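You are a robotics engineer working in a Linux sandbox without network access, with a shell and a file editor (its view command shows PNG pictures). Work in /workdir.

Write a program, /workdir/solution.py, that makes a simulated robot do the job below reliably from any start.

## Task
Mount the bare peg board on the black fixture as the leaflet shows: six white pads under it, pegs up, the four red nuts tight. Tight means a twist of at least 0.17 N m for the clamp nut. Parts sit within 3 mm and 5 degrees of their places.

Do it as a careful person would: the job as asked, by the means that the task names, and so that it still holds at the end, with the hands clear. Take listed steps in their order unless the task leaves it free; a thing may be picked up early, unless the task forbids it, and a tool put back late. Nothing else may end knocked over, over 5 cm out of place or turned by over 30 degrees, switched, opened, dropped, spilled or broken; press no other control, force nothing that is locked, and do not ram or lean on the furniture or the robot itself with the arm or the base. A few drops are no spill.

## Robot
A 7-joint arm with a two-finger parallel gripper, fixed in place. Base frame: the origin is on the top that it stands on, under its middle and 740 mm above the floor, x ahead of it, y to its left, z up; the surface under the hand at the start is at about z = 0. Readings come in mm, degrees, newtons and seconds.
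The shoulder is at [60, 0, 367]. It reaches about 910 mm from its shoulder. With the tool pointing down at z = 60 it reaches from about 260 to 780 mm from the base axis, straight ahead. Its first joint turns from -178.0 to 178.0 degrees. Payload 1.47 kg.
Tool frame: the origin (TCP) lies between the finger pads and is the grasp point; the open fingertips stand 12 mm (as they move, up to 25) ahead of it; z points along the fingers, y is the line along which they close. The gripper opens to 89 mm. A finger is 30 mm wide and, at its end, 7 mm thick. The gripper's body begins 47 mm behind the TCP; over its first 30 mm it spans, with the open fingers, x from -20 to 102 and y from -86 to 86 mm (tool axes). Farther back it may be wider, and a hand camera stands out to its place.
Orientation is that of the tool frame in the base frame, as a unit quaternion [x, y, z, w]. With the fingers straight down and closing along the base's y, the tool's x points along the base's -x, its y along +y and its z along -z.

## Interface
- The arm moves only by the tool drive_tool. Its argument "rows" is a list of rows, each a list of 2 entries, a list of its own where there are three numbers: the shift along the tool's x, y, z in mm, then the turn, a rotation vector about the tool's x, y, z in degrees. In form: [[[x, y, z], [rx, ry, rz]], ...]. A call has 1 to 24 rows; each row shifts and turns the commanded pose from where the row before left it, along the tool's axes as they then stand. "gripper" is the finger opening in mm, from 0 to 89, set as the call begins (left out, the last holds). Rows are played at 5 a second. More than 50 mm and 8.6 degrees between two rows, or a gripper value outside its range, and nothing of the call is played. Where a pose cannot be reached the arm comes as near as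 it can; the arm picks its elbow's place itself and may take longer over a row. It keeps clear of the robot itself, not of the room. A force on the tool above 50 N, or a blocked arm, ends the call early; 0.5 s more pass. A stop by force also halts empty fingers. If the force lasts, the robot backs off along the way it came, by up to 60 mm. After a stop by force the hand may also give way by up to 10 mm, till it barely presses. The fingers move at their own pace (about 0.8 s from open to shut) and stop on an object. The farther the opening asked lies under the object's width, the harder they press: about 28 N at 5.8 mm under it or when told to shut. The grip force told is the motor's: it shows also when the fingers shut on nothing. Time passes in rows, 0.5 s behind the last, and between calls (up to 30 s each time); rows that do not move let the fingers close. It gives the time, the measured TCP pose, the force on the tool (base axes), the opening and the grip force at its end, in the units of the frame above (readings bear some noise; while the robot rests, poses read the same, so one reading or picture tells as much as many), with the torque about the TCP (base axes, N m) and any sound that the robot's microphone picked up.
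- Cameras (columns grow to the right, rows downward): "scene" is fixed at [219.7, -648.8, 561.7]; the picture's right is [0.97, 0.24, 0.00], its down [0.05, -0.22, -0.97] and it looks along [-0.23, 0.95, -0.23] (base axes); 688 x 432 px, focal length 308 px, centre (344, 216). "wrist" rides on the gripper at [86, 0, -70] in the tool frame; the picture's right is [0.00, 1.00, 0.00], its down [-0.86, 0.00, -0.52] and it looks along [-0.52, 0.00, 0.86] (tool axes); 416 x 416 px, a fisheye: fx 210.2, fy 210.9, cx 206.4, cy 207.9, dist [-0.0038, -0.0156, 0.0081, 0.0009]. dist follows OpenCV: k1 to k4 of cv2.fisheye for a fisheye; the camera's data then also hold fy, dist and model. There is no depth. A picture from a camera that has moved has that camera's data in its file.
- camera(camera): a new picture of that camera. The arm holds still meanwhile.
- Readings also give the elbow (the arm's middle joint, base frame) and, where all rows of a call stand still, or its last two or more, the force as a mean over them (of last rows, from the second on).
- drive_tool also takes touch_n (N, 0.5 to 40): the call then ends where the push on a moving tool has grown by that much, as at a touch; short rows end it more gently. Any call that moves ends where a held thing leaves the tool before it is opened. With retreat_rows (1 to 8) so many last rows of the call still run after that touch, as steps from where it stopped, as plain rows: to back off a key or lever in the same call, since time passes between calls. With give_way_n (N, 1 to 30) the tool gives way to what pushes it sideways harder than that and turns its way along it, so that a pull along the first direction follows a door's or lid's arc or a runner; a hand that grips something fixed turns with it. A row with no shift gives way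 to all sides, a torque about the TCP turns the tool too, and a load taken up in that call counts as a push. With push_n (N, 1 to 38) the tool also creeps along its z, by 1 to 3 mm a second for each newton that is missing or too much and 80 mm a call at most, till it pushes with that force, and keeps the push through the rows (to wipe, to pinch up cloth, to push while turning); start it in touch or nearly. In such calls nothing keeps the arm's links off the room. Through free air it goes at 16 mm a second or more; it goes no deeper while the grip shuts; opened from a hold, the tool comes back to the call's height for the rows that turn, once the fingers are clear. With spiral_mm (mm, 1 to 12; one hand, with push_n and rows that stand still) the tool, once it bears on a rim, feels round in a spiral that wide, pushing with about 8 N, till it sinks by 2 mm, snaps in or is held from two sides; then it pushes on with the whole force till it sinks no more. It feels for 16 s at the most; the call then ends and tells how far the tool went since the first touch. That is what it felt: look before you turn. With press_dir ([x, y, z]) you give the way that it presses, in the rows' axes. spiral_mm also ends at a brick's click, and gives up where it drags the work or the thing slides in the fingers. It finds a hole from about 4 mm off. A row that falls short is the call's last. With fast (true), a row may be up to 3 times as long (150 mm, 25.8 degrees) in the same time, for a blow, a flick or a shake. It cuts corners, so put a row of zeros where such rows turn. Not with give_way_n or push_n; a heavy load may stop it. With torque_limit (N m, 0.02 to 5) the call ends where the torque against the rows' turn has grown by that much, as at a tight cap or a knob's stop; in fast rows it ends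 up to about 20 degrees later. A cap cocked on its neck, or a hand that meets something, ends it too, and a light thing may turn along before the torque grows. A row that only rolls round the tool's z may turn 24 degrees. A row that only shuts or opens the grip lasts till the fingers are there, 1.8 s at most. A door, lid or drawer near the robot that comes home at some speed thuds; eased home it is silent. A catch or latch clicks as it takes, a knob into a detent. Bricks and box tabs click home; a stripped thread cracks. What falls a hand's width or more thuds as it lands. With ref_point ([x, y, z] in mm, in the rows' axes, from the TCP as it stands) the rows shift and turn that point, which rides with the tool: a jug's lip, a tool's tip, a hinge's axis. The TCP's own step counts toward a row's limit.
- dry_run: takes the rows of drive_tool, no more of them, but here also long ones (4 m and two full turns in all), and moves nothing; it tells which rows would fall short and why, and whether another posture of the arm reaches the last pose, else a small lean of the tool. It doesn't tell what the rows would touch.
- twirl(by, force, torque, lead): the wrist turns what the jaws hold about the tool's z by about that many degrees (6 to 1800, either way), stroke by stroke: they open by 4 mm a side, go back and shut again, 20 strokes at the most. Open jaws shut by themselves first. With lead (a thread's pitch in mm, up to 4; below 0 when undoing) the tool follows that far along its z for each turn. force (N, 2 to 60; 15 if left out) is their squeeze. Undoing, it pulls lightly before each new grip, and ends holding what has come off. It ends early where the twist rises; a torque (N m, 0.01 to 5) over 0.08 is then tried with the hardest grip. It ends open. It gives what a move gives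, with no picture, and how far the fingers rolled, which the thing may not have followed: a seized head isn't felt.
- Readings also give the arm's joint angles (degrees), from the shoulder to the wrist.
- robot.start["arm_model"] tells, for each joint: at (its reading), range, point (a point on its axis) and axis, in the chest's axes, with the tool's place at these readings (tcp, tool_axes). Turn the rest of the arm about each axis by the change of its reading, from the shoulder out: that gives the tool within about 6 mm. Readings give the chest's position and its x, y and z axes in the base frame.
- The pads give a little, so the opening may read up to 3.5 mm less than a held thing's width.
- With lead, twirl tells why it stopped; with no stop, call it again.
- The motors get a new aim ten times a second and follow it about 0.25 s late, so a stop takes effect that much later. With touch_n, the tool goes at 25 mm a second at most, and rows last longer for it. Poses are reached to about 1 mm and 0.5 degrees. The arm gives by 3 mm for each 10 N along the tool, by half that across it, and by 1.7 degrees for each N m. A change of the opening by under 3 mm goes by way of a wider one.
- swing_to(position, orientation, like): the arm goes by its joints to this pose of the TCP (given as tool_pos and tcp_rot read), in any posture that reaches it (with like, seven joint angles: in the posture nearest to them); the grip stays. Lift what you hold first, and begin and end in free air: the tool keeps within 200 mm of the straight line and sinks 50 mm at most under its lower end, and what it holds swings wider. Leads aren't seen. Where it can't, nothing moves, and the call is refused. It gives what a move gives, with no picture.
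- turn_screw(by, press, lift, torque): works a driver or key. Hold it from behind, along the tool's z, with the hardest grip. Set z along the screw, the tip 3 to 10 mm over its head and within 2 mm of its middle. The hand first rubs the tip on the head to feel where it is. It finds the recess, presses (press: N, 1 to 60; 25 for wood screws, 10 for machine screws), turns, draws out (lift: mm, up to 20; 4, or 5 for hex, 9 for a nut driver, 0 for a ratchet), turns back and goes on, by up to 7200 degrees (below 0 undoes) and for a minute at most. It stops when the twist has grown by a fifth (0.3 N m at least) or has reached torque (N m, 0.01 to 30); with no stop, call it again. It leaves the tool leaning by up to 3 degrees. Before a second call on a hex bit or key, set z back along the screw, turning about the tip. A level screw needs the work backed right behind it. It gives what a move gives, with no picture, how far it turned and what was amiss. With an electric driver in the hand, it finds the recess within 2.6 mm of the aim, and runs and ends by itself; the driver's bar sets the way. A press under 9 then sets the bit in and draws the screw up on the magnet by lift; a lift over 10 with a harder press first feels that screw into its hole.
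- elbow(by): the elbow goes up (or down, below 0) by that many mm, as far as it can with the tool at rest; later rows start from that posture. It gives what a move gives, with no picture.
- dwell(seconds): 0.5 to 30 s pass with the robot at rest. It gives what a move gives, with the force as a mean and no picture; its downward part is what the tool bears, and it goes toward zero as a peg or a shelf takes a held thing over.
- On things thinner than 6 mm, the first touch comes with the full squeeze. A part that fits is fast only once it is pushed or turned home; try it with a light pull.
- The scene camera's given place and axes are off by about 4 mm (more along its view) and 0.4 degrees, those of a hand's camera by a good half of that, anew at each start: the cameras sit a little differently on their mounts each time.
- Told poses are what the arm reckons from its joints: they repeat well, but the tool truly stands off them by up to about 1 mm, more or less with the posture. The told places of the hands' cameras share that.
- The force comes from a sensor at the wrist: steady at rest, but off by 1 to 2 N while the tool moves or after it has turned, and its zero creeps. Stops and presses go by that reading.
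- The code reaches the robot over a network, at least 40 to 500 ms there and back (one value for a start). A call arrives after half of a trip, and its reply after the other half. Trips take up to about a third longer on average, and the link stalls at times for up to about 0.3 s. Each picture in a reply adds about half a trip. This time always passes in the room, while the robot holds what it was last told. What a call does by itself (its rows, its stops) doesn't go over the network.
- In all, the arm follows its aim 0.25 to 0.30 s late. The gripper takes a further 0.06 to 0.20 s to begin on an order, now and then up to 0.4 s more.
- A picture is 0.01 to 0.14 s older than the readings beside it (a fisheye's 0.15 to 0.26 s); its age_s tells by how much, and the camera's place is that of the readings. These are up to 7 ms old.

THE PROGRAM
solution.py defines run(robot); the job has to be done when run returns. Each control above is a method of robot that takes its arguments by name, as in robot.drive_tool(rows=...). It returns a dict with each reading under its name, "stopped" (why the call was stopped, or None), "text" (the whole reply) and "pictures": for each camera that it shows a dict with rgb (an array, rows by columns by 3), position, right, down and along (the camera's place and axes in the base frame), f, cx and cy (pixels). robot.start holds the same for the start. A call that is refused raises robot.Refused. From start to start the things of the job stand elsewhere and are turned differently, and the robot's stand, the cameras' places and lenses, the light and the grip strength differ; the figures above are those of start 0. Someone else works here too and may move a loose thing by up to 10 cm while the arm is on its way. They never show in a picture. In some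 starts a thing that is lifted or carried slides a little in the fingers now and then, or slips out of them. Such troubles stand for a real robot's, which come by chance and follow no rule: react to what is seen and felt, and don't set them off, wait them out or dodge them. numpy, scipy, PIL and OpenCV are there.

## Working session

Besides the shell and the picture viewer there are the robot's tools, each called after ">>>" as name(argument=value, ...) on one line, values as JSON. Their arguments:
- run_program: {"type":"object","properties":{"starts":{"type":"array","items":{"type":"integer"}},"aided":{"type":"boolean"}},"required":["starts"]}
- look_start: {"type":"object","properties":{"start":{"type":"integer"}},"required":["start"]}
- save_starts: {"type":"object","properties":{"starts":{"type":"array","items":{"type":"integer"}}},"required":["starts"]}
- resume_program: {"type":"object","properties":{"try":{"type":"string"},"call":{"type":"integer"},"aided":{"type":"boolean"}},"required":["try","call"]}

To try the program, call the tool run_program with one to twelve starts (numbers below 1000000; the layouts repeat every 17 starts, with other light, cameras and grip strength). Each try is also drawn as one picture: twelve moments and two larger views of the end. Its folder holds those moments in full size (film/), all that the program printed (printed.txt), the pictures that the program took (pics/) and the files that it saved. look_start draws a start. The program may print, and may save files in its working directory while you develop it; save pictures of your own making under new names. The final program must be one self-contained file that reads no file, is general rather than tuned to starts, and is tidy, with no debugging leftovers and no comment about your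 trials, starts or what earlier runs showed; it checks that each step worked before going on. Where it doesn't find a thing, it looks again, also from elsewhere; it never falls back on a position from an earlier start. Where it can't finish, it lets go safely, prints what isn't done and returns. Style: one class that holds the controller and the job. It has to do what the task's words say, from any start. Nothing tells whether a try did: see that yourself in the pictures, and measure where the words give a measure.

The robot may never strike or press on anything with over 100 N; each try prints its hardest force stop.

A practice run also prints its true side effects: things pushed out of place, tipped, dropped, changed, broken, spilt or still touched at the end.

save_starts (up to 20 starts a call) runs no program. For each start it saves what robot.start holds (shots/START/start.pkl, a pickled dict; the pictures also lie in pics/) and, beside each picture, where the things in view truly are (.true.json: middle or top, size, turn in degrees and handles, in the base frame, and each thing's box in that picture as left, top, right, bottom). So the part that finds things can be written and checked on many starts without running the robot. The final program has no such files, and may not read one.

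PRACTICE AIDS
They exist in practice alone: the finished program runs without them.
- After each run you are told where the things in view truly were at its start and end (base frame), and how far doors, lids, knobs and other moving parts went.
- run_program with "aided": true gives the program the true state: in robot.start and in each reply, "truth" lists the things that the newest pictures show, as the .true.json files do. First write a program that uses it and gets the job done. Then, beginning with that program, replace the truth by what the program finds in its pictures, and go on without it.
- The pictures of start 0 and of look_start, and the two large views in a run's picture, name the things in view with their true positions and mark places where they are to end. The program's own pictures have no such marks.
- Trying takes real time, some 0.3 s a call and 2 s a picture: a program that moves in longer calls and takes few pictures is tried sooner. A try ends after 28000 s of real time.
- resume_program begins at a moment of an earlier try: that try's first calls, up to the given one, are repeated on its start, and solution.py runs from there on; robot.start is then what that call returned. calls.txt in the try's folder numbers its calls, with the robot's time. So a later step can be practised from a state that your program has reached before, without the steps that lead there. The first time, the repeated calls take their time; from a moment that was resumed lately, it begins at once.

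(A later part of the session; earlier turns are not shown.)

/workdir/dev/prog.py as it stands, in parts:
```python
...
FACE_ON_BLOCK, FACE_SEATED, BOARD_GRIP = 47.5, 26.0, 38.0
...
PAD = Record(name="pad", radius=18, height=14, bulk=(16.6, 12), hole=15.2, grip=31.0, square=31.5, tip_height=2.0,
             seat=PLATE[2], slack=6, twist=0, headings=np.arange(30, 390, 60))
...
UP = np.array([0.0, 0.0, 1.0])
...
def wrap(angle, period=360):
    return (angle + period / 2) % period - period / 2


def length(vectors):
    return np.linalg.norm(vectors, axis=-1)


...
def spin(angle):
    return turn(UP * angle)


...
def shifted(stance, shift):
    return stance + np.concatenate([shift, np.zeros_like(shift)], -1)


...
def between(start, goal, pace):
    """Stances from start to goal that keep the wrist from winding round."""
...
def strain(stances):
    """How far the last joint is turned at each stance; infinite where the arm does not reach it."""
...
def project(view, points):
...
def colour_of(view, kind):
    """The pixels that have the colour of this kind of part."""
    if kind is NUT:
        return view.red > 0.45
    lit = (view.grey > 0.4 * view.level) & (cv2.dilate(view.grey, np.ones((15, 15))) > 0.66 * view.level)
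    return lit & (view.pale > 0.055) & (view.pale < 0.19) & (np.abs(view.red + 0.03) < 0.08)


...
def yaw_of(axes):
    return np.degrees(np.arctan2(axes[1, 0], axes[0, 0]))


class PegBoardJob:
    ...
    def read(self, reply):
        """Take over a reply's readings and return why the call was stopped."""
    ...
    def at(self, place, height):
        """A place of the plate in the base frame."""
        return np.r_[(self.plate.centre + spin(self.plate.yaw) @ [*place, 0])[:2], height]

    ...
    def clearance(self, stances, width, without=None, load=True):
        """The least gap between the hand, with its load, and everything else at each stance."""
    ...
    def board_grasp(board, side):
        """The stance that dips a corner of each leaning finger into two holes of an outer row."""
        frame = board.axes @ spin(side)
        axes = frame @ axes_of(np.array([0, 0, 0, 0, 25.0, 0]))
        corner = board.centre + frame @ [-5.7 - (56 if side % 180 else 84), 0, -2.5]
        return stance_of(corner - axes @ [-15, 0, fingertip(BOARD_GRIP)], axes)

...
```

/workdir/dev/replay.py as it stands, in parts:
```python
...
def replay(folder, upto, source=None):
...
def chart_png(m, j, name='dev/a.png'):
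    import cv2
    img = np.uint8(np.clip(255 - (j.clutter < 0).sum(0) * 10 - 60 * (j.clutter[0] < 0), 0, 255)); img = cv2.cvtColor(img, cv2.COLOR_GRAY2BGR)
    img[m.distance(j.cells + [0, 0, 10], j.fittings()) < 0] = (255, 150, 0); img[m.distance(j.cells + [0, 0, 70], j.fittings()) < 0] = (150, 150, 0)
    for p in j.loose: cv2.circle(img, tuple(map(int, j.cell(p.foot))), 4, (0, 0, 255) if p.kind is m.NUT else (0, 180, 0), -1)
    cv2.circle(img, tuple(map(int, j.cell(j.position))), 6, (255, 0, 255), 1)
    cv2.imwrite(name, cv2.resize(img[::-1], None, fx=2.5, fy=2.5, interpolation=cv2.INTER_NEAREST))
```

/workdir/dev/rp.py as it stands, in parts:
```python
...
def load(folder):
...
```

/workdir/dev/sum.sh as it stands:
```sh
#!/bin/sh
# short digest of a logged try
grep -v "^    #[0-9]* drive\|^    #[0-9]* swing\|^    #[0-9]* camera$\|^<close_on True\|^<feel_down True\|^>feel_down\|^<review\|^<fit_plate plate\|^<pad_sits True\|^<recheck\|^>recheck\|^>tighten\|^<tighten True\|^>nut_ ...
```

View /workdir/start0/pics/000_scene.png

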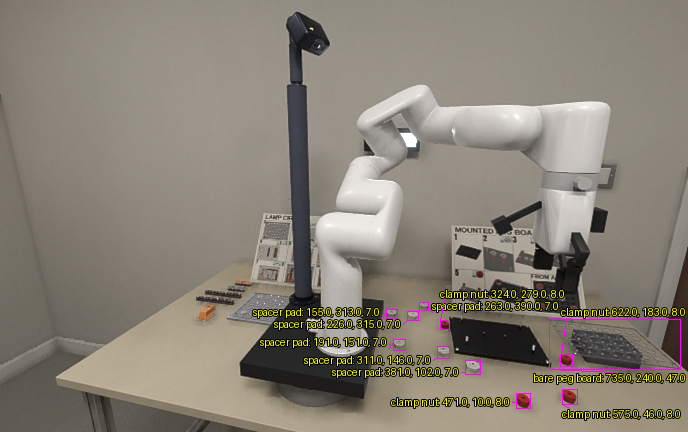

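```bash
cd /workdir && tail -30 runs/020_start13/printed.txt | cut -c1-250; cat > dev/r2.py <<'E'
import sys; sys.path.insert(0,'dev')
from replay import *
m,j,L=replay('runs/020_start13',173); globals().update({k:v for k,v in m.__dict__.items() if not k.startswith('__')})
self=j
print(j.board.centre, yaw_of(j.board.axes), j.plate)
yaw = yaw_of(self.board.axes)
seat = Record(centre=self.at((0, 0), FACE_SEATED), axes=spin(yaw + wrap(self.plate.yaw - yaw, 180)))
for flip in (0,180):
  seat2=Record(centre=seat.centre,axes=seat.axes@spin(flip))
  for side in range(0,360,90):
    ends = [shifted(self.board_grasp(board, side), 12 * UP) for board in (self.board, seat2)]
    way = between(*ends, 20)
    print(flip, side, ends[0], ends[1]); print('   strain', strain(way).round()); print('   clear', self.clearance(way,44).round())
chart_png(m,j)
E
python3 dev/r2.py
```

```text
    #156 drive 5 {'gripper': 0} t=247.2 p=[442.9, -132.5, 27.0] w=30.7 g=23.8 F=[-0.1, -0.2, 0.3] j=[-52, 34, 25, 136, -48, 18, -123]   
<close_on True 
    #158 drive 23  t=252.4 p=[508.3, 19.2, 75.9] w=30.7 g=23.6 F=[-0.3, 1.4, 2.3] j=[-10, 26, 11, 133, -12, 23, -3]   
    #160 camera
<held_slide 0.2 
    #161 drive 2  t=254.3 p=[508.7, 19.4, 72.1] w=30.7 g=23.8 F=[-0.4, 1.0, 2.3] j=[-10, 26, 11, 132, -13, 22, -3]   
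>feel_down pad [508.8  19.4  39.2 375.    0.    0. ]
    #162 drive 24 {'touch_n': 6} t=256.5 p=[509.1, 19.5, 64.7] w=30.7 g=23.8 F=[-0.7, 0.5, -0.2] j=[-10, 28, 10, 132, -13, 21, -3] stopped in row 8: the force on the tool changed by as much as was asked; the commanded pos  
    #163 drive 3 {'push_n': 8, 'spiral_mm': 4} t=263.1 p=[507.8, 20.0, 39.0] w=30.7 g=23.8 F=[0.1, 0.1, 0.8] j=[-7, 32, 8, 132, -15, 17, -1] stopped in row 3: it sank and bears again, or is held from two sides; the commanded pose i  
<feel_down True 
    #164 drive 5 {'gripper': 43.0} t=265.1 p=[507.9, 20.1, 38.9] w=43.2 g=0.0 F=[0.4, 0.5, -0.2] j=[-7, 32, 8, 132, -15, 17, -1]   
    #165 drive 4  t=266.5 p=[507.8, 20.1, 74.2] w=43.2 g=0.2 F=[0.3, 0.1, 0.1] j=[-9, 26, 10, 133, -13, 22, -3]   
    #167 drive 6 {'gripper': 89} t=268.5 p=[336.6, 0.5, 127.4] w=88.3 g=0.0 F=[0.1, 0.5, 0.1] j=[-8, -12, 14, 176, 18, 6, -12]   
    #169 camera
<look view n(586,133) n(357,-171)
<pad_sits True 
<pad_sits True 
<pad_sits True 
<pad_sits True 
<pad_sits True 
<pad_sits True 
>recheck_board
    #171 drive 16 {'gripper': 89} t=273.5 p=[188.2, -160.8, 168.1] w=88.3 g=0.0 F=[-0.3, 0.3, -0.6] j=[-53, -35, 2, 176, 2, 44, -1]   
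    #173 camera
<locate_board True board [ 215.1 -194.3   47.2] [45.  -0.  -0.3] 0.96
<recheck_board view 
>grip_board board [409.6  -0.4  26. ] [45.  0.  0.] 0.00
Not done: the board, the four nuts, the last check (the board is out of reach).
>leave
real seconds 372
Not done: the board, the four nuts, the last check (the board is out of reach).
[ 215.1 -194.3   47.2] 44.97301074982635 namespace(centre=array([409.6,  -0.4,  12. ]), yaw=np.float64(44.959713281408824), mount=array([-0.8, -1.6, -1.7, -0.1, -0.2,  0. ]))
0 0 [ 153.9 -255.3   84.9   45.1   25.    -0.3] [348.5 -61.4  63.8  45.   25.   -0. ]
   strain [159. 159. 159. 159. 160.  inf  inf  inf  inf 153.  inf   4.   7.  10.]
   clear [ 4.  3.  1. -0. -2. -3. -5. -6. -5. -4.  8. 24. 20. 13.]
0 90 [ 256.2 -235.5   85.3  135.    24.7   -0. ] [450.8 -41.7  63.8 135.   25.    0. ]
   strain [ inf  inf  inf  inf  inf  inf  inf 160. 158. 156. 155. 153. 152. 152. 151. 151. 151. 152. 140.   6.   2.   9.  13.  15.  14.  12.   9.   5.   1.   3.   6.   9.  11.  12.  11.   7.   0.   9.  inf
 149. 148. 147. 147. 147. 148. 149. 150. 151. 153. 155. 157. 159.  inf]
   clear [ 6.  5.  5.  5.  4.  4.  3.  3.  3.  2.  2.  1.  1.  1.  0. -0. -1. -1. -1. -2. -2. -3. -3. -3. -4. -4. -2.  3.  9. 11. 11. 11. 11. 12. 14. 16. 16. 15. 15. 15. 15. 15. 15. 16. 16. 16. 17. 19. 21.
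 24. 24. 23. 23.]
0 180 [ 276.1 -133.2   85.  -135.2   25.     0.3] [ 470.7   60.6   63.8 -135.    25.     0. ]
   strain [158. 159. 159. 159. 159. 159. 159. 159. 160. 160.  inf  inf  inf  inf]
   clear [ 4.  9. 16. 29. 25. 24. 22. 19. 20. 17. 14. 17. 16. 13.]
0 270 [ 173.7 -153.    84.7  -45.    25.3    0. ] [368.3  40.9  63.8 -45.   25.    0. ]
   strain [inf inf inf inf inf inf inf inf inf inf 31. 26. 19.  9.]
   clear [-50. -50. -47. -40. -30. -18.  -5.   9.   8.  13.   1.  12.  20.  23.]
180 0 [ 153.9 -255.3   84.9   45.1   25.    -0.3] [ 470.7   60.6   63.8 -135.    25.     0. ]
   strain [158. 157. 157. 157. 158.   3.  15.  26.  32.  inf  inf  inf  inf  inf  inf  inf  inf  23.  22.  16.   3. 143. 153. 151. 150. 150. 151. 152. 154. 156. 159.  inf]
   clear [ 5.  4.  4.  3.  3.  2.  1.  1. -0. -1. -1. -2. -3. -3. -4. -5.  9. 23. 27. 18. 16. 16. 15. 15. 14. 13. 12. 12. 13. 18. 14. 13.]
180 90 [ 256.2 -235.5   85.3  135.    24.7   -0. ] [368.3  40.9  63.8 -45.   25.    0. ]
   strain [ inf  inf  inf  inf  inf  inf  inf  inf  inf  inf  inf  inf  inf 160. 159. 159. 158. 158. 158. 158. 158. 158. 149.  inf   0.   5.   9.]
   clear [ 5.  5.  4.  3.  2.  1.  1. -0. -1. -2. -2.  1.  5.  9. 14. 21. 20. 17. 10.  4.  1.  6. 12. 15. 21. 24. 23.]
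180 180 [ 276.1 -133.2   85.  -135.2   25.     0.3] [348.5 -61.4  63.8  45.   25.    0. ]
   strain [157. 157. 157. 157. 157. 148.   6.  14.  21.  26.  28.  27.  inf  inf  inf  inf  inf  inf  inf  inf  19.  23.  25.  25.  23.  17.  10.]
   clear [ 5.  4.  4.  3.  2.  1.  0. -0. -1. -2. -3. -3. -4. -3.  1.  5.  9. 13. 18. 22. 20. 18. 17. 15. 14. 14. 13.]
180 270 [ 173.7 -153.    84.7  -45.    25.3    0. ] [450.8 -41.7  63.8 135.   25.   -0. ]
   strain [ inf  inf  inf  inf  inf  inf  inf  inf  inf  32.  26.  18.  11.   3. 150. 158. 157. 156. 156. 155. 155. 155. 154. 155. 155. 156. 156. 157. 158. 159.  inf  inf]
   clear [-39. -32. -23. -14.  -3.   2.   1.   0.  -0.  -1.  -2.  -2.  -3.   2.   8.  13.  19.  24.  19.  13.  10.  13.  16.  20.  20.  17.  16.  15.  18.  22.  24.  23.]
```

```bash
cd /workdir && python3 -c "
import pickle
s=pickle.load(open('shots/0/start.pkl','rb'))
for j in s['arm_model']['joints'] if 'joints' in s['arm_model'] else [s['arm_model']]: print(j)
"; cat > dev/r3.py <<'E'
import sys,pickle,json,glob; sys.path.insert(0,'dev')
import numpy as np
from prog import *
np.set_printoptions(precision=0,suppress=True,linewidth=200)
for k in range(17):
    T=json.load(open(glob.glob(f'shots/{k}/pics/*scene.true.json')[0]))
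    T=T if isinstance(T,list) else T.get('things',T)
    print(k,[(t['name'][:8],t.get('centre',t.get('top')),t.get('yaw')) for t in T if 'pad' not in t['name'] and 'nut' not in t['name']])
E
python3 dev/r3.py; grep -h "grip_board board" runs/0*/printed.txt | sort | uniq | head -30
```

```text
{'at': [-97.66, -52.82, 66.1, 124.57, 46.89, 85.65, 131.39], 'range': [[-175.0, 175.0], [-116.0, 118.0], [-175.0, 175.0], [-3.0, 181.0], [-175.0, 175.0], [-95.0, 178.0], [-175.0, 175.0]], 'point': [[60.0, 0.0, 0.0], [60.0, 0.0, 0.0], [91.1, 231.4, 177.1], [137.0, 212.2, 194.1], [407.9, -9.7, 220.4], [407.9, -9.7, 220.4], [458.0, -66.6, 123.3]], 'axis': [[0.0, 0.0, 1.0], [0.9911, -0.1333, 0.0], [0.1062, 0.7896, 0.6043], [0.4751, 0.4936, -0.7284], [0.659, -0.7481, -0.0771], [0.7503, 0.6611, -0.0009], [-0.0015, 0.0004, -1.0]], 'slides': [False, False, False, False, False, False, False], 'tcp': [457.7, -66.6, -26.5], 'tool_axes': [[-1.0, 0.0001, 0.0015], [0.0001, 1.0, 0.0004], [-0.0015, 0.0004, -1.0]]}
0 [('bare peg', [735.0, 240.0, 47.0], 0.0)]
1 [('bare peg', [785.0, 290.0, 47.0], 0.0), ('four-stu', [120.0, 335.0, 12.0], 0.0), ('brown le', [120.0, 215.0, 13.0], 0.0), ('three-st', [65.0, 320.0, 12.0], 0.0), ('fixture ', [579.0, 561.0, 133.0], 4.0), ('black re', [65.0, 425.0, 12.0], 0.0)]
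2 [('bare peg', [685.0, 290.0, 47.0], 0.0)]
3 [('bare peg', [685.0, 290.0, 47.0], 0.0), ('fixture ', [550.0, 540.0, 133.0], -1.0), ('four-stu', [20.0, 335.0, 12.0], 0.0), ('brown le', [20.0, 215.0, 13.0], 0.0)]
4 [('bare peg', [240.0, -685.0, 47.0], -90.0)]
5 [('bare peg', [685.0, 290.0, 47.0], 0.0)]
6 [('bare peg', [654.0, -315.0, 47.0], -45.0), ('fixture ', [675.0, 69.0, 133.0], -45.0), ('four-stu', [216.0, 187.0, 12.0], -45.0), ('black re', [240.0, 290.0, 12.0], -45.0), ('brown le', [131.0, 103.0, 13.0], -45.0), ('three-st', [166.0, 216.0, 12.0], -45.0)]
7 [('bare peg', [835.0, 240.0, 47.0], 0.0), ('brown le', [170.0, 165.0, 13.0], 0.0), ('three-st', [115.0, 165.0, 12.0], 0.0), ('four-stu', [170.0, 285.0, 12.0], 0.0)]
8 [('bare peg', [685.0, 290.0, 47.0], 0.0), ('black re', [-35.0, 425.0, 12.0], 0.0), ('four-stu', [20.0, 335.0, 12.0], 0.0), ('three-st', [-35.0, 320.0, 12.0], 0.0), ('yellow l', [-90.0, 325.0, 23.0], 0.0), ('brown le', [20.0, 215.0, 13.0], 0.0)]
9 [('bare peg', [685.0, 290.0, 47.0], 0.0)]
10 [('bare peg', [835.0, 240.0, 47.0], 0.0)]
11 [('bare peg', [785.0, 290.0, 47.0], 0.0), ('four-stu', [120.0, 335.0, 12.0], 0.0), ('black re', [65.0, 425.0, 12.0], 0.0), ('three-st', [65.0, 320.0, 12.0], 0.0), ('brown le', [120.0, 215.0, 13.0], 0.0), ('yellow l', [10.0, 325.0, 23.0], 0.0)]
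12 [('bare peg', [785.0, 240.0, 47.0], 0.0)]
13 [('bare peg', [216.0, -194.0, 47.0], -135.0), ('brown le', [633.0, 329.0, 13.0], -135.0)]
14 [('bare peg', [689.0, -279.0, 47.0], -45.0), ('four-stu', [251.0, 223.0, 12.0], -45.0), ('fixture ', [710.0, 79.0, 133.0], -44.0), ('brown le', [166.0, 138.0, 13.0], -45.0), ('three-st', [202.0, 251.0, 12.0], -45.0), ('black re', [276.0, 325.0, 12.0], -45.0)]
15 [('bare peg', [785.0, 240.0, 47.0], 0.0), ('fixture ', [572.0, 499.0, 133.0], 1.0)]
16 [('bare peg', [685.0, 290.0, 47.0], 0.0), ('brown le', [20.0, 215.0, 13.0], 0.0)]
>grip_board board [ 240.8 -410.1   26. ] [-90.   0.   0.] 0.00
>grip_board board [409.6  -0.4  26. ] [45.  0.  0.] 0.00
>grip_board board [409.9 290.1  26. ] [0.1 0.  0. ] 0.00
>grip_board board [410.5 289.4  26. ] [-0.  0.  0.] 0.00
>grip_board board [410.7 289.8  26. ] [0. 0. 0.] 0.00
>grip_board board [410.8 289.3  26. ] [0. 0. 0.] 0.00
>grip_board board [411.1 289.8  26. ] [-0.  0.  0.] 0.00
>grip_board board [510.1 288.5  26. ] [-0.1  0.   0. ] 0.00
>grip_board board [511.  239.6  26. ] [0. 0. 0.] 0.00
>grip_board board [559.5 240.6  26. ] [0. 0. 0.] 0.00
>grip_board board [560.5 239.3  26. ] [-0.1  0.   0. ] 0.00
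```

```bash
cd /workdir && sh dev/sum.sh runs/020_start17 200 | head -150
```

```text
>unwind
<locate_board True board [735.3 239.1  46.6] [-0.2  0.1  0. ] 0.68
>thread_on pad (28, 0)
<look view n(575,46) p(226,314) n(471,9) n(623,182) p(381,101) p(312,146) n(325,278)
>close_on pad@[311.9 145.7   0. ] [311.9 145.7  26.7  29.6   0.    0. ] 45.0
<held_slide 0.3 
>thread_on pad (-28, 0)
<look view n(575,46) p(226,314) n(623,182) n(325,278) p(331,67) n(471,9)
>inspect pad [381.2 101.2   0. ] [0. 0. 1.]
<look view n(575,46) p(226,314) n(623,182) n(325,278) p(331,67) n(471,9)
<look view n(575,46) p(226,314) n(623,182) n(325,278) p(330,67) n(471,9)
>close_on pad@[330.3  66.7   0. ] [330.3  66.7  26.7  39.    0.    0. ] 45.0
<held_slide 0.3 
<look view n(575,46) p(226,314) n(623,182) n(325,278) n(471,9) p(263,390)
>thread_on pad (84, 56)
<look view n(575,46) n(623,182) n(471,9) p(227,315) p(264,389) n(325,279)
>close_on pad@[226.6 314.5   0. ] [226.6 314.5  26.7  43.7   0.    0. ] 45.0
<held_slide -0.0 
>thread_on pad (-84, -56)
<look view n(575,46) n(623,182) n(471,9) n(325,279) p(263,390)
>close_on pad@[263.3 389.9   0. ] [263.3 389.9  26.7  88.5   0.    0. ] 45.0
<held_slide 0.5 
>thread_on pad (-84, 56)
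>search pad
>inspect pad [272.4  88.    0. ]
<look view n(575,46) n(623,182) n(471,9) n(325,279) p(191,151)
<look view n(575,46) n(623,182) n(471,9) n(325,279) p(192,151)
>close_on pad@[192.  150.6   0. ] [192.1 150.6  29.3   5.7 -12.    0. ] 45.0
>set_aside
>inspect pad [240.4 244.    0. ] [-0.  0.  1.]
<look view n(575,46) n(623,182) n(471,9) n(325,279) p(156,313) p(240,244 AXIS[ -0.  -0. -10.] z7)
>close_on pad@[239.8 243.8   0. ] [243.9 255.5  30.6  70.4 -40.    0. ] 45.0
>set_aside
>inspect pad [240.4 244.    0. ] [-0.2  1.   0. ]
    #156 camera pad[230.0, 242.0, 15.0] yaw -166.0 TILT 90
<look view n(575,46) n(623,182) n(471,9) n(325,279) p(156,313)
    #160 camera pad[230.0, 242.0, 15.0] yaw -166.0 TILT 90
<look view n(575,46) n(623,182) n(471,9) p(156,312) n(324,279)
    #164 camera pad[230.0, 242.0, 15.0] yaw -166.0 TILT 90
<look view n(575,46) n(623,182) n(471,9) n(324,279) p(155,312)
    #168 camera pad[230.0, 242.0, 15.0] yaw -166.0 TILT 90
<look view n(575,46) n(623,182) n(471,9) p(155,312) n(324,279)
  fit_cylinder [228.4 244.   10. ] -> [229.7 241.9  15.1] [-20.  98.  -6.] 0.33
>unwind
    #175 camera pad[230.0, 242.0, 15.0] yaw -166.0 TILT 90
<look view n(575,46) n(623,182) n(471,9) n(324,279) p(155,313)
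>close_on pad@[155.4 312.6   0. ] [155.4 312.6  26.7  63.7   0.    0. ] 45.0
    #183 camera pad[230.0, 242.0, 15.0] yaw -166.0 TILT 90
<held_slide 0.3 
>thread_on pad (84, -56)
>search pad
>inspect pad [320.4 252.    0. ]
    #192 camera pad[230.0, 242.0, 15.0] yaw -166.0 TILT 90
<look view n(575,46) n(623,182) n(471,9) n(324,279)
    #196 camera pad[230.0, 242.0, 15.0] yaw -166.0 TILT 90
<look view n(575,46) n(623,182) n(471,9) n(325,279)
    #200 camera pad[230.0, 242.0, 15.0] yaw -166.0 TILT 90
<look view n(575,46) n(623,182) n(471,9) n(325,279)
    #204 camera pad[230.0, 242.0, 15.0] yaw -166.0 TILT 90
<look view n(575,46) n(623,182) n(471,9) n(325,279)
  fit_cylinder [354.4 168.   22. ] -> [380.6 184.2   4.1] [ 67. -72.  18.] 0.0
>inspect pad [384.4 -52.    0. ]
    #208 camera pad[230.0, 242.0, 15.0] yaw -166.0 TILT 90
<look view n(575,46) n(623,182) n(471,9) n(325,279)
    #212 camera pad[230.0, 242.0, 15.0] yaw -166.0 TILT 90
<look view n(623,182) n(471,9) n(325,279) n(575,45)
    #216 camera pad[230.0, 242.0, 15.0] yaw -166.0 TILT 90
<look view n(623,182) n(471,9) n(325,279) n(575,45)
    #220 camera pad[230.0, 242.0, 15.0] yaw -166.0 TILT 90
<look view n(623,182) n(471,9) n(325,279) n(575,45)
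  fit_cylinder [ 488.4 -174.    10. ] -> [ 487.3 -190.7   54.5] [-8. 69. 72.] 0.87
    #224 camera pad[230.0, 242.0, 15.0] yaw -166.0 TILT 90
<look view n(623,182) n(471,9) n(325,279) n(575,45)
    #228 camera pad[230.0, 242.0, 15.0] yaw -166.0 TILT 90
<look view n(623,182) n(471,9) n(325,279) n(575,45)
    #232 camera pad[230.0, 242.0, 15.0] yaw -166.0 TILT 90
<look view n(623,182) n(471,9) n(325,279) n(575,45)
  fit_cylinder [ 350.4 -174.    10. ] -> [ 355.4 -191.8   52.5] [-13.   7.  99.] 0.86
>inspect pad [632.4  16.    0. ]
>unwind
    #239 camera pad[230.0, 242.0, 15.0] yaw -166.0 TILT 90
<look view n(623,182) n(471,9) n(325,279) n(575,45)
>inspect pad [712.4 232.    0. ]
    #243 camera pad[230.0, 242.0, 15.0] yaw -166.0 TILT 90
<look view n(623,182) n(471,9) n(325,279) n(575,45)
>inspect pad [776.4 260.    0. ]
    #247 camera pad[230.0, 242.0, 15.0] yaw -166.0 TILT 90
<look view n(623,182) n(471,9) n(325,279) n(575,45)
>inspect pad [648.4 380.    0. ]
    #251 camera pad[230.0, 242.0, 15.0] yaw -166.0 TILT 90
<look view n(623,182) n(471,9) n(325,279) n(575,45)
    #255 camera pad[230.0, 242.0, 15.0] yaw -166.0 TILT 90
<look view n(623,182) n(471,9) n(325,279) n(575,45)
    #259 camera pad[230.0, 242.0, 15.0] yaw -166.0 TILT 90
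<look view n(623,182) n(471,9) n(325,279) n(575,45)
    #263 camera pad[230.0, 242.0, 15.0] yaw -166.0 TILT 90
<look view n(623,182) n(471,9) n(325,279) n(575,45)
  fit_cylinder [760.4 270.   59.3] -> [764.2 253.9  73.6] [38.  6. 92.] 0.62
>close_on pad@[764.2 253.9  49.3] [764.1 253.9  84.9   8.3  12.    0. ] 50
<close_on False 
>inspect pad [764.2 253.9  49.3] [0.4 0.1 0.9]
    #273 camera pad[230.0, 242.0, 15.0] yaw -166.0 TILT 90
<look view n(623,182) n(471,9) n(325,279) n(575,45)
>search pad
>inspect pad [688.4 248.    0. ]
    #277 camera pad[230.0, 242.0, 15.0] yaw -166.0 TILT 90
<look view n(623,182) n(471,9) n(325,279) n(575,45)
>inspect pad [768.4 220.    0. ]
    #281 camera pad[230.0, 242.0, 15.0] yaw -166.0 TILT 90
<look view n(623,182) n(471,9) n(325,279) n(575,45)
>inspect pad [764.4 272.    0. ]
    #285 camera pad[230.0, 242.0, 15.0] yaw -166.0 TILT 90
<look view n(623,182) n(471,9) n(325,279) n(575,45)
>inspect pad [684.4 196.    0. ]
    #289 camera pad[230.0, 242.0, 15.0] yaw -166.0 TILT 90
<look view n(623,182) n(471,9) n(325,279) n(575,45)
>inspect pad [164.4 252.    0. ]
    #293 camera pad[230.0, 242.0, 15.0] yaw -166.0 TILT 90
<look view n(623,182) n(471,9) n(325,279) n(575,45)
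>inspect pad [272.4 560.    0. ]
    #297 camera pad[230.0, 242.0, 15.0] yaw -166.0 TILT 90
<look view n(623,182) n(471,9) n(325,279) n(575,45)
>inspect pad [400.4 464.    0. ]
    #301 camera pad[230.0, 242.0, 15.0] yaw -166.0 TILT 90
<look view n(623,182) n(471,9) n(325,279) n(575,45)
    #305 camera pad[230.0, 242.0, 15.0] yaw -166.0 TILT 90
<look view n(623,182) n(471,9) n(325,279) n(575,45)
    #309 camera pad[230.0, 242.0, 15.0] yaw -166.0 TILT 90
<look view n(623,182) n(471,9) n(325,279) n(575,45)
    #313 camera pad[230.0, 242.0, 15.0] yaw -166.0 TILT 90
<look view n(623,182) n(471,9) n(325,279) n(575,45)
  fit_cylinder [448.4 432.   10. ] -> [ 698.3  672.8 -573.4] [ -3. -87. -50.] 0.0
>inspect pad [564.4 568.    0. ]
    #317 camera pad[230.0, 242.0, 15.0] yaw -166.0 TILT 90 let[740.0, 562.0, 138.0] yaw 0.0 TILT 4
<look view n(623,182) n(471,9) n(325,279) n(575,45)
    #321 camera pad[230.0, 242.0, 15.0] yaw -166.0 TILT 90
<look view n(623,182) n(471,9) n(325,279) n(575,45)
    #325 camera pad[230.0, 242.0, 15.0] yaw -166.0 TILT 90
<look view n(623,182) n(471,9) n(325,279) n(575,45)
    #329 camera pad[230.0, 242.0, 15.0] yaw -166.0 TILT 90
<look view n(623,182) n(471,9) n(325,279) n(575,45)
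  fit_cylinder [668.4 466.   10. ] -> [692.8 476.8  18.1] [-13. -26.  96.] 0.81
>inspect pad [772.4  -0.    0. ]
    #333 camera pad[230.0, 242.0, 15.0] yaw -166.0 TILT 90
<look view n(623,182) n(471,9) n(325,279) n(575,45) p(693,477 AXIS[-1. -3. 10.] z18)
>inspect pad [692.8 476.8   0. ] [-0.1 -0.3  1. ]
    #337 camera pad[230.0, 242.0, 15.0] yaw -166.0 TILT 90
<look view n(623,182) n(471,9) n(325,279) n(575,45)
    #341 camera pad[230.0, 242.0, 15.0] yaw -166.0 TILT 90
<look view n(623,182) n(471,9) n(325,279) n(575,45)
```

```bash
cd /workdir && grep -n "force on the tool\|blocked\|above 50" runs/020_start17/printed.txt | grep -v "changed by as much" | cut -c1-260; ls runs/020_start17 runs/020_start17/film
```

```text
1023:    #1050 drive 5 {'gripper': 89} t=1133.1 p=[267.1, 580.6, 116.6] w=88.4 g=0.1 F=[-3.2, 1.9, -1.0] j=[77, 37, -7, 107, 10, 22, 14] stopped in row 4: the force on the tool passed its limit at 54 N (the readings are from af  
1027:    #1054 drive 14 {'gripper': 89} t=1136.7 p=[323.2, 565.4, 114.4] w=88.4 g=0.0 F=[-2.7, 1.3, 0.6] j=[57, 39, 8, 103, 7, 26, -31] stopped in row 3: the force on the tool passed its limit at 59 N (the readings are from af  
1034:    #1060 drive 6 {'gripper': 89} t=1141.8 p=[233.8, 556.6, 114.5] w=88.4 g=0.2 F=[-0.9, 0.2, 0.4] j=[76, 34, -3, 111, 1, 26, -1] stopped in row 3: the force on the tool passed its limit at 50 N (the readings are from af  
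1036:    #1062 drive 6 {'gripper': 89} t=1143.0 p=[258.9, 562.7, 111.6] w=88.4 g=0.0 F=[-1.5, 0.5, -1.4] j=[69, 35, 1, 113, 0, 18, -13] stopped in row 3: the force on the tool passed its limit at 50 N (the readings are from af  
1038:    #1064 drive 9 {'gripper': 89} t=1144.3 p=[262.1, 567.1, 107.8] w=88.4 g=0.1 F=[0.0, 0.4, -0.6] j=[73, 36, -3, 112, 0, 16, -4] stopped in row 4: the force on the tool passed its limit at 50 N (the readings are from af  
1040:    #1066 drive 4 {'gripper': 89} t=1145.3 p=[272.3, 571.7, 105.3] w=88.4 g=0.0 F=[-0.8, 0.7, -0.4] j=[72, 37, -2, 112, 1, 13, -4] stopped in row 3: the force on the tool passed its limit at 50 N (the readings are from af  
1043:    #1068 drive 5 {'gripper': 89} t=1146.7 p=[275.7, 572.4, 104.2] w=88.4 g=0.0 F=[-0.7, 1.4, -0.1] j=[72, 37, -2, 112, 1, 13, -5] stopped in row 2: the force on the tool passed its limit at 50 N (the readings are from af  
1045:    #1070 drive 6 {'gripper': 89} t=1147.8 p=[298.0, 576.2, 102.1] w=88.4 g=0.1 F=[-0.3, 2.0, 0.0] j=[65, 39, 3, 111, 1, 10, -13] stopped in row 3: the force on the tool passed its limit at 51 N (the readings are from af  
1047:    #1072 drive 9 {'gripper': 89} t=1149.0 p=[296.8, 577.5, 99.6] w=88.4 g=0.0 F=[-0.5, 0.7, 0.2] j=[68, 39, 0, 111, 1, 8, -8] stopped in row 3: the force on the tool passed its limit at 50 N (the readings are from af  
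1049:    #1074 drive 4 {'gripper': 89} t=1150.0 p=[302.8, 579.5, 98.1] w=88.4 g=0.1 F=[-0.3, 0.8, -0.6] j=[67, 40, 0, 110, 2, 7, -8] stopped in row 2: the force on the tool passed its limit at 50 N (the readings are from af  
1132:    #1157 drive 15 {'gripper': 89} t=1255.3 p=[298.4, 570.4, 174.2] w=88.8 g=0.0 F=[0.0, 0.7, -1.2] j=[56, 35, 16, 97, -24, 44, 66] stopped in row 12: the force on the tool passed its limit at 50 N (the readings are from a  
1134:    #1159 drive 4 {'gripper': 89} t=1256.3 p=[304.1, 581.3, 165.9] w=88.8 g=0.0 F=[-1.6, 1.6, -3.3] j=[52, 35, 18, 101, -25, 34, 60] stopped in row 2: the force on the tool passed its limit at 72 N (the readings are from af  
1136:    #1161 drive 8 {'gripper': 89} t=1257.6 p=[316.5, 585.5, 160.8] w=88.8 g=0.2 F=[0.9, 2.2, -2.4] j=[51, 38, 19, 97, -26, 37, 50] stopped in row 4: the force on the tool passed its limit at 54 N (the readings are from af  
1138:    #1163 drive 6 {'gripper': 89} t=1258.7 p=[314.9, 588.2, 158.1] w=88.8 g=0.0 F=[-0.1, 2.8, -2.0] j=[52, 37, 18, 100, -27, 31, 55] stopped in row 3: the force on the tool passed its limit at 57 N (the readings are from af  
runs/020_start17:
calls.txt
film
film.png
log.pkl
pics
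printed.txt
solution.py

runs/020_start17/film:
00_0s.png
01_49s.png
02_85s.png
03_138s.png
04_220s.png
05_341s.png
06_468s.png
07_644s.png
08_793s.png
09_978s.png
10_1142s.png
11_1342s.png
```

```bash
cd /workdir && grep -n "camera" runs/020_start17/printed.txt | sed -n 1,40p | cut -c1-100; ls runs/020_start17/pics | head -50; cat dev/b2.py
```

```text
4:    #5 camera
7:    #9 camera
10:    #14 camera
14:    #18 camera
16:    #22 camera
18:    #26 camera
20:    #30 camera
22:    #34 camera
24:    #38 camera
32:    #45 camera
38:    #49 camera
46:    #57 camera
57:    #65 camera
61:    #69 camera
65:    #73 camera
73:    #81 camera
82:    #89 camera
89:    #93 camera
97:    #101 camera
109:    #110 camera
117:    #118 camera
130:    #126 camera
134:    #130 camera
148:    #143 camera
163:    #156 camera pad[230.0, 242.0, 15.0] yaw -166.0 TILT 90
166:    #160 camera pad[230.0, 242.0, 15.0] yaw -166.0 TILT 90
169:    #164 camera pad[230.0, 242.0, 15.0] yaw -166.0 TILT 90
172:    #168 camera pad[230.0, 242.0, 15.0] yaw -166.0 TILT 90
181:    #175 camera pad[230.0, 242.0, 15.0] yaw -166.0 TILT 90
189:    #183 camera pad[230.0, 242.0, 15.0] yaw -166.0 TILT 90
203:    #192 camera pad[230.0, 242.0, 15.0] yaw -166.0 TILT 90
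206:    #196 camera pad[230.0, 242.0, 15.0] yaw -166.0 TILT 90
209:    #200 camera pad[230.0, 242.0, 15.0] yaw -166.0 TILT 90
212:    #204 camera pad[230.0, 242.0, 15.0] yaw -166.0 TILT 90
217:    #208 camera pad[230.0, 242.0, 15.0] yaw -166.0 TILT 90
220:    #212 camera pad[230.0, 242.0, 15.0] yaw -166.0 TILT 90
223:    #216 camera pad[230.0, 242.0, 15.0] yaw -166.0 TILT 90
226:    #220 camera pad[230.0, 242.0, 15.0] yaw -166.0 TILT 90
230:    #224 camera pad[230.0, 242.0, 15.0] yaw -166.0 TILT 90
233:    #228 camera pad[230.0, 242.0, 15.0] yaw -166.0 TILT 90
000_scene.json
000_scene.png
000_wrist.json
000_wrist.png
006_wrist.json
006_wrist.png
011_wrist.json
011_wrist.png
017_wrist.json
017_wrist.png
022_wrist.json
022_wrist.png
027_wrist.json
027_wrist.png
031_wrist.json
031_wrist.png
036_wrist.json
036_wrist.png
040_wrist.json
040_wrist.png
045_wrist.json
045_wrist.png
054_wrist.json
054_wrist.png
059_wrist.json
059_wrist.png
069_wrist.json
069_wrist.png
079_wrist.json
079_wrist.png
083_wrist.json
083_wrist.png
088_wrist.json
088_wrist.png
098_wrist.json
098_wrist.png
1003_wrist.json
1003_wrist.png
1007_wrist.json
1007_wrist.png
1011_wrist.json
1011_wrist.png
1015_wrist.json
1015_wrist.png
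1025_wrist.json
1025_wrist.png
1029_wrist.json
1029_wrist.png
1033_wrist.json
1033_wrist.png
exec(open('dev/rp.py').read())
S=pickle.load(open('dev/boss.pkl','rb'))
j,L,cams,V=load('runs/015_start1')
for k in cams:
    v=V(k)
    for t in v.truth:
        if t['tilt']>90:
            c=np.array(t['centre'])+[0.3,-1.3,7]
            if length(v.eye-c)<200 and sample(v.valid,project(v,c+circle(8)*14)).min()>0.9:
                h,con=dark_hole(v,c+1.2*UP,np.eye(3),4)
                S.append((v,h-15.2*UP,f'{k} DOWN {length(v.eye-c):.0f} con {con:.2f} hex {hexagon(v,h-3.2*UP)[1]:.3f} spot {sum(near(p.foot[:2],c[:2]) for fl in (0,12) for p in j.spot(v,PAD,fl))}'))
def boss(view,foot):
    centre=foot+PAD.hole*UP
    toward=circle(36); toward=toward[toward@unit((view.eye-centre)*[1,1,0])>0.5]
    radii=np.arange(5.5,14,0.5)
    prof=np.log(sample(view.grey,project(view,centre+toward[:,None]*radii[:,None]),cv2.INTER_CUBIC)+8).mean(0)
    dip=(prof[:-8]+prof[8:])/2-prof[4:-4]
    rise=(np.maximum.accumulate(prof[::-1])[::-1]-prof)[3:10].max()
    return dip.max(),rise,radii[4+dip.argmax()]
R=[(boss(v,f),l) for v,f,l in S]
for r,l in sorted(R,key=lambda x:x[0][0]): print(np.array(r)*[100,100,1],l)
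```

View /workdir/runs/020_start17/film.png

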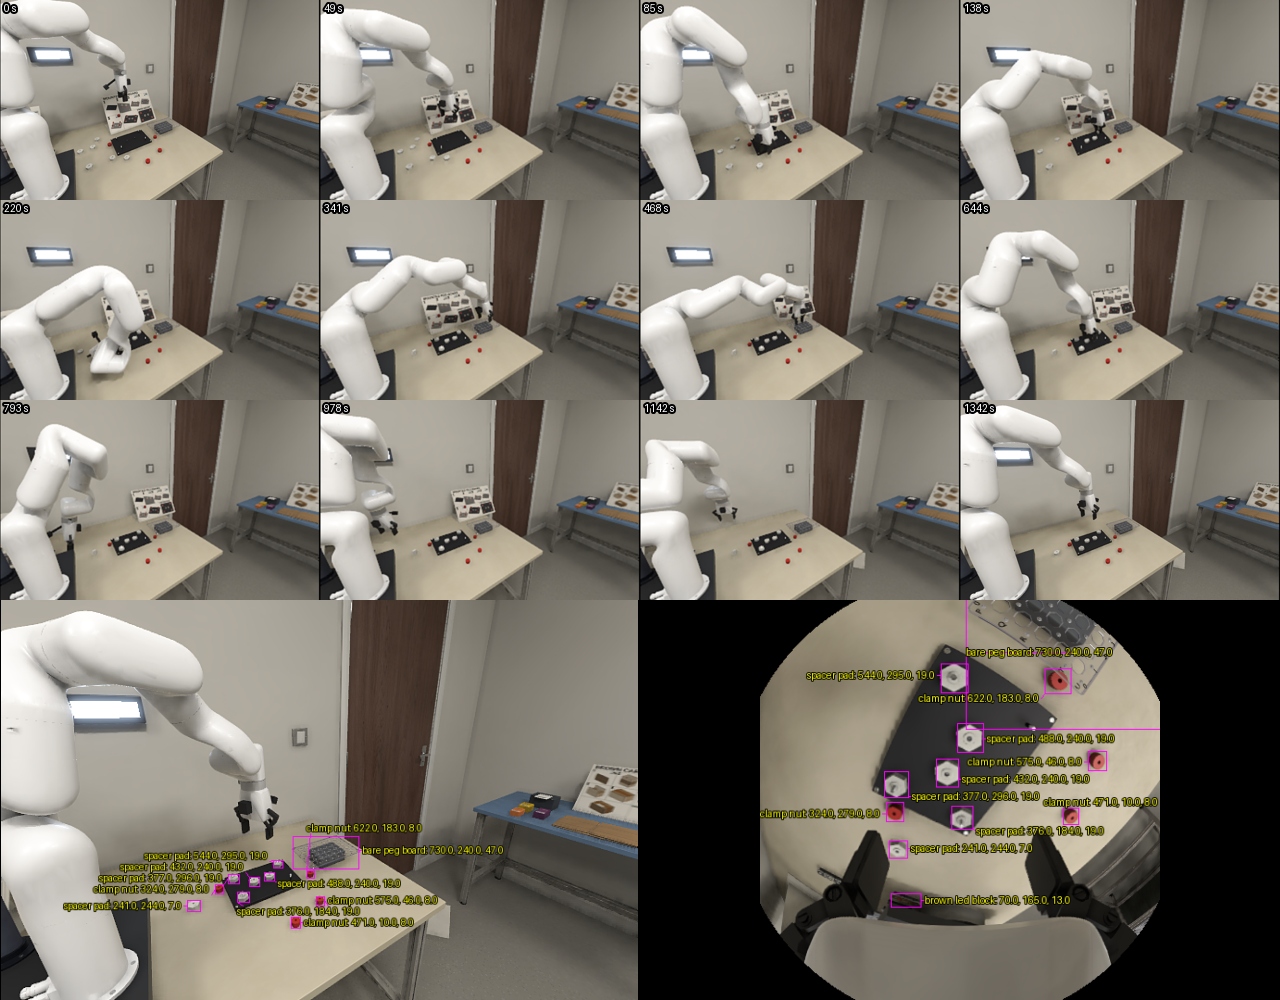

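```bash
cd /workdir && cat > dev/c1.py <<'E'
exec(open('dev/rp.py').read())
j,L,cams,V=load('runs/020_start17')
tiles=[]
for k,c in ((126,(192,151,7)),(130,(192,151,7)),(143,(240,244,7)),(156,(230,242,15)),(160,(230,242,15)),(164,(230,242,15)),(168,(230,242,15)),(175,(230,242,15))):
    v=V(k); px=project(v,np.array(c,float))
    im=cv2.getRectSubPix(v.rgb,(70,70),tuple(px)); m=cv2.getRectSubPix(np.float32(colour_of(v,PAD)),(70,70),tuple(px))
    pale=cv2.getRectSubPix(np.float32(v.pale),(70,70),tuple(px)); red=cv2.getRectSubPix(np.float32(v.red),(70,70),tuple(px))
    print(k,v.level,length(v.eye-c), (v.eye-c))
    col=np.vstack([im,np.dstack([m*255]*3),np.dstack([np.clip(pale*1000+60,0,255)]*3),np.dstack([np.clip(red*1000+128,0,255)]*3)])
    tiles.append(cv2.resize(np.uint8(col),None,fx=2.6,fy=2.6,interpolation=cv2.INTER_CUBIC))
cv2.imwrite('dev/a.png',np.hstack(tiles)[...,::-1])
E
python3 dev/c1.py
```

```text
126 144.66667 221.7267157390198 [ 79.07 -64.44 196.87]
130 146.66667 161.7625538381025 [107.57   9.58 120.43]
143 148.33333 196.67552418824692 [ -0.32  -1.32 196.67]
156 124.333336 189.66893830310462 [ 12.33   1.46 189.26]
160 124.0 160.14532426978536 [ 30.03  52.86 148.16]
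164 114.666664 160.7847944491397 [-60.92   2.72 148.77]
168 127.0 159.7289224686957 [ 29.26 -50.26 148.76]
175 136.33333 199.3575918730127 [-35.29 146.56 130.46]
```

View /workdir/dev/a.png

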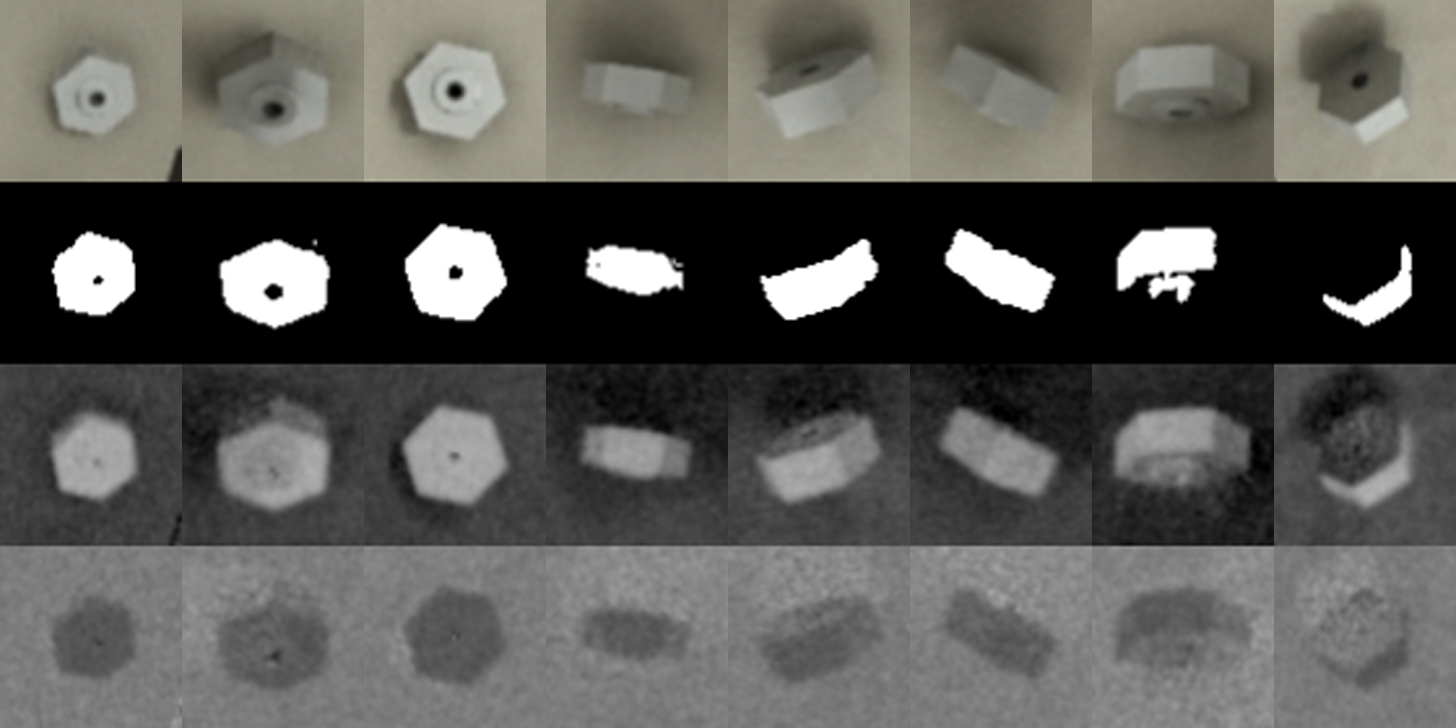

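```bash
cd /workdir && cat > dev/r4.py <<'E'
import sys; sys.path.insert(0,'dev')
from replay import *
import cv2
ims=[]
for upto in (48,297,313):
    m,j,L=replay('runs/020_start17',upto); chart_png(m,j); ims.append(cv2.resize(cv2.imread('dev/a.png'),None,fx=0.65,fy=0.65))
cv2.imwrite('dev/a.png',np.hstack(ims))
E
time python3 dev/r4.py; sed -n '/#294 /,/#318 /p' runs/020_start17/printed.txt | cut -c1-200
```

```text
real	0m57.775s
user	0m57.025s
sys	0m1.024s
```

View /workdir/dev/a.png

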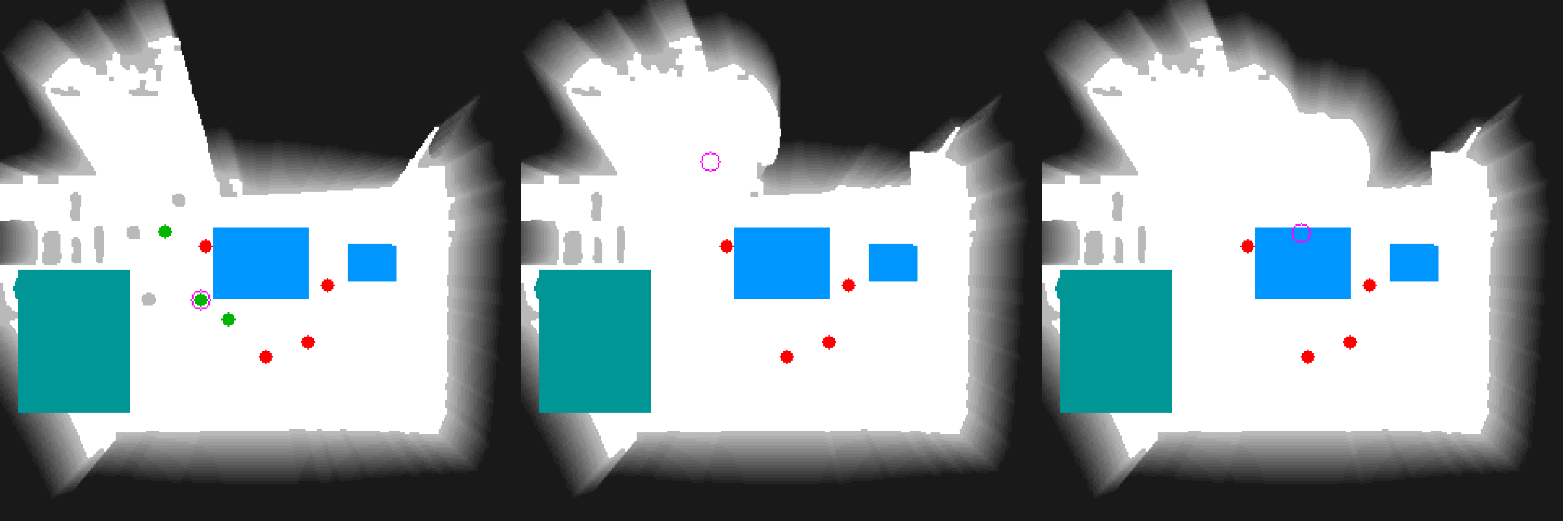

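```bash
cd /workdir && awk '/#29[3-9] |#30[0-9] |#31[0-7] |inspect/' runs/020_start17/printed.txt | sed -n '/164.4/,/564.4/p' | cut -c1-200; cat > dev/c2.py <<'E'
exec(open('dev/rp.py').read())
j,L,cams,V=load('runs/020_start17')
ims=[V(k).rgb for k in (5,9,14,293,297,301,305,309)]
cv2.imwrite('dev/a.png',np.uint8(np.vstack([np.hstack(ims[:4]),np.hstack(ims[4:])]))[...,::-1])
for k in (5,9,14,293,297,301,305,309): print(k,V(k).eye,[(t['name'],t['centre'],t['size'],t['yaw']) for t in L[k][2]['truth'] if 'leaf' in t['name']])
E
python3 dev/c2.py
```

```text
>inspect pad [164.4 252.    0. ]
    #293 camera pad[230.0, 242.0, 15.0] yaw -166.0 TILT 90
>inspect pad [272.4 560.    0. ]
    #295 drive 9 {'gripper': 89} t=377.1 p=[284.2, 487.9, 115.8] w=88.8 g=0.2 F=[0.0, -1.0, 1.3] j=[43, 30, 21, 121, -10, 24, -30]   
    #297 camera pad[230.0, 242.0, 15.0] yaw -166.0 TILT 90
>inspect pad [400.4 464.    0. ]
    #299 drive 5 {'gripper': 89} t=380.1 p=[392.4, 391.8, 116.5] w=88.8 g=0.1 F=[-0.5, -0.7, 1.0] j=[29, 26, 18, 126, -5, 21, -34]   
    #301 camera pad[230.0, 242.0, 15.0] yaw -166.0 TILT 90
    #303 drive 4 {'gripper': 89} t=382.7 p=[464.7, 413.1, 76.3] w=88.8 g=0.0 F=[-0.1, -0.6, 0.9] j=[31, 40, 14, 110, -7, 23, -33]   
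    #305 camera pad[230.0, 242.0, 15.0] yaw -166.0 TILT 90
    #307 drive 4 {'gripper': 89} t=385.3 p=[378.7, 360.0, 76.8] w=88.8 g=0.1 F=[0.4, -0.6, 0.5] j=[29, 28, 16, 133, -7, 12, -33]   
    #309 camera pad[230.0, 242.0, 15.0] yaw -166.0 TILT 90
    #311 drive 4 {'gripper': 89} t=388.0 p=[457.0, 310.9, 75.9] w=88.8 g=0.0 F=[-0.1, -0.7, 0.5] j=[21, 31, 15, 128, -4, 15, -35]   
    #313 camera pad[230.0, 242.0, 15.0] yaw -166.0 TILT 90
>inspect pad [564.4 568.    0. ]
>inspect pad [164.4 452.    0. ]
>inspect pad [ 24.4 312.    0. ]
>inspect pad [488.4 604.    0. ]
>inspect pad [840.4 460.    0. ]
>inspect pad [712.4 292.    0. ]
>inspect pad [702.6 205.3  49.3] [-0.1 -0.7  0.7]
>inspect pad [624.4 216.    0. ]
>inspect pad [712.4 240.    0. ]
>inspect pad [776.4 224.    0. ]
>inspect pad [712.4 292.    0. ]
>inspect pad [820.4 -40.    0. ]
>inspect pad [696.4 184.    0. ]
>inspect pad [764.4 276.    0. ]
>inspect pad [688.4 640.    0. ]
>inspect pad [292.4 660.    0. ]
>inspect pad [212.4 612.    0. ]
>inspect pad [388.4 696.    0. ]
>inspect pad [440.4 712.    0. ]
>inspect pad [908.4 328.    0. ]
>inspect pad [768.7 255.3  49.3] [0.3 0.  1. ]
>inspect pad [692.4 244.    0. ]
>inspect pad [776.4 220.    0. ]
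>inspect pad [764.4 272.    0. ]
>inspect pad [692.4 192.    0. ]
>inspect pad [672.4 292.    0. ]
>inspect pad [ 172.4 -112.     0. ]
>inspect pad [336.4 708.    0. ]
>inspect pad [456.4 244.    0. ]
>inspect pad [312.4 348.    0. ]
>inspect pad [240.4 244.    0. ] [-0.  0.  1.]
5 [448.82 226.51 432.36] [('fixture leaflet', [564.0, 505.0, 133.0], [420.0, 193.0, 265.0], 4.0)]
9 [460.15 245.37 432.77] [('fixture leaflet', [564.0, 505.0, 133.0], [420.0, 193.0, 265.0], 4.0)]
14 [458.61 243.9  433.16] [('fixture leaflet', [564.0, 505.0, 133.0], [420.0, 193.0, 265.0], 4.0)]
293 [166.06 252.46 203.76] []
297 [273.42 559.72 203.66] [('fixture leaflet', [569.0, 511.0, 133.0], [420.0, 193.0, 265.0], 2.0)]
301 [401.23 463.29 203.96] [('fixture leaflet', [646.0, 474.0, 133.0], [420.0, 193.0, 265.0], 15.0)]
305 [479.24 483.76 163.66] [('fixture leaflet', [715.0, 501.0, 133.0], [420.0, 193.0, 265.0], 15.0)]
309 [389.53 431.55 164.07] [('fixture leaflet', [715.0, 501.0, 133.0], [420.0, 193.0, 265.0], 15.0)]
```

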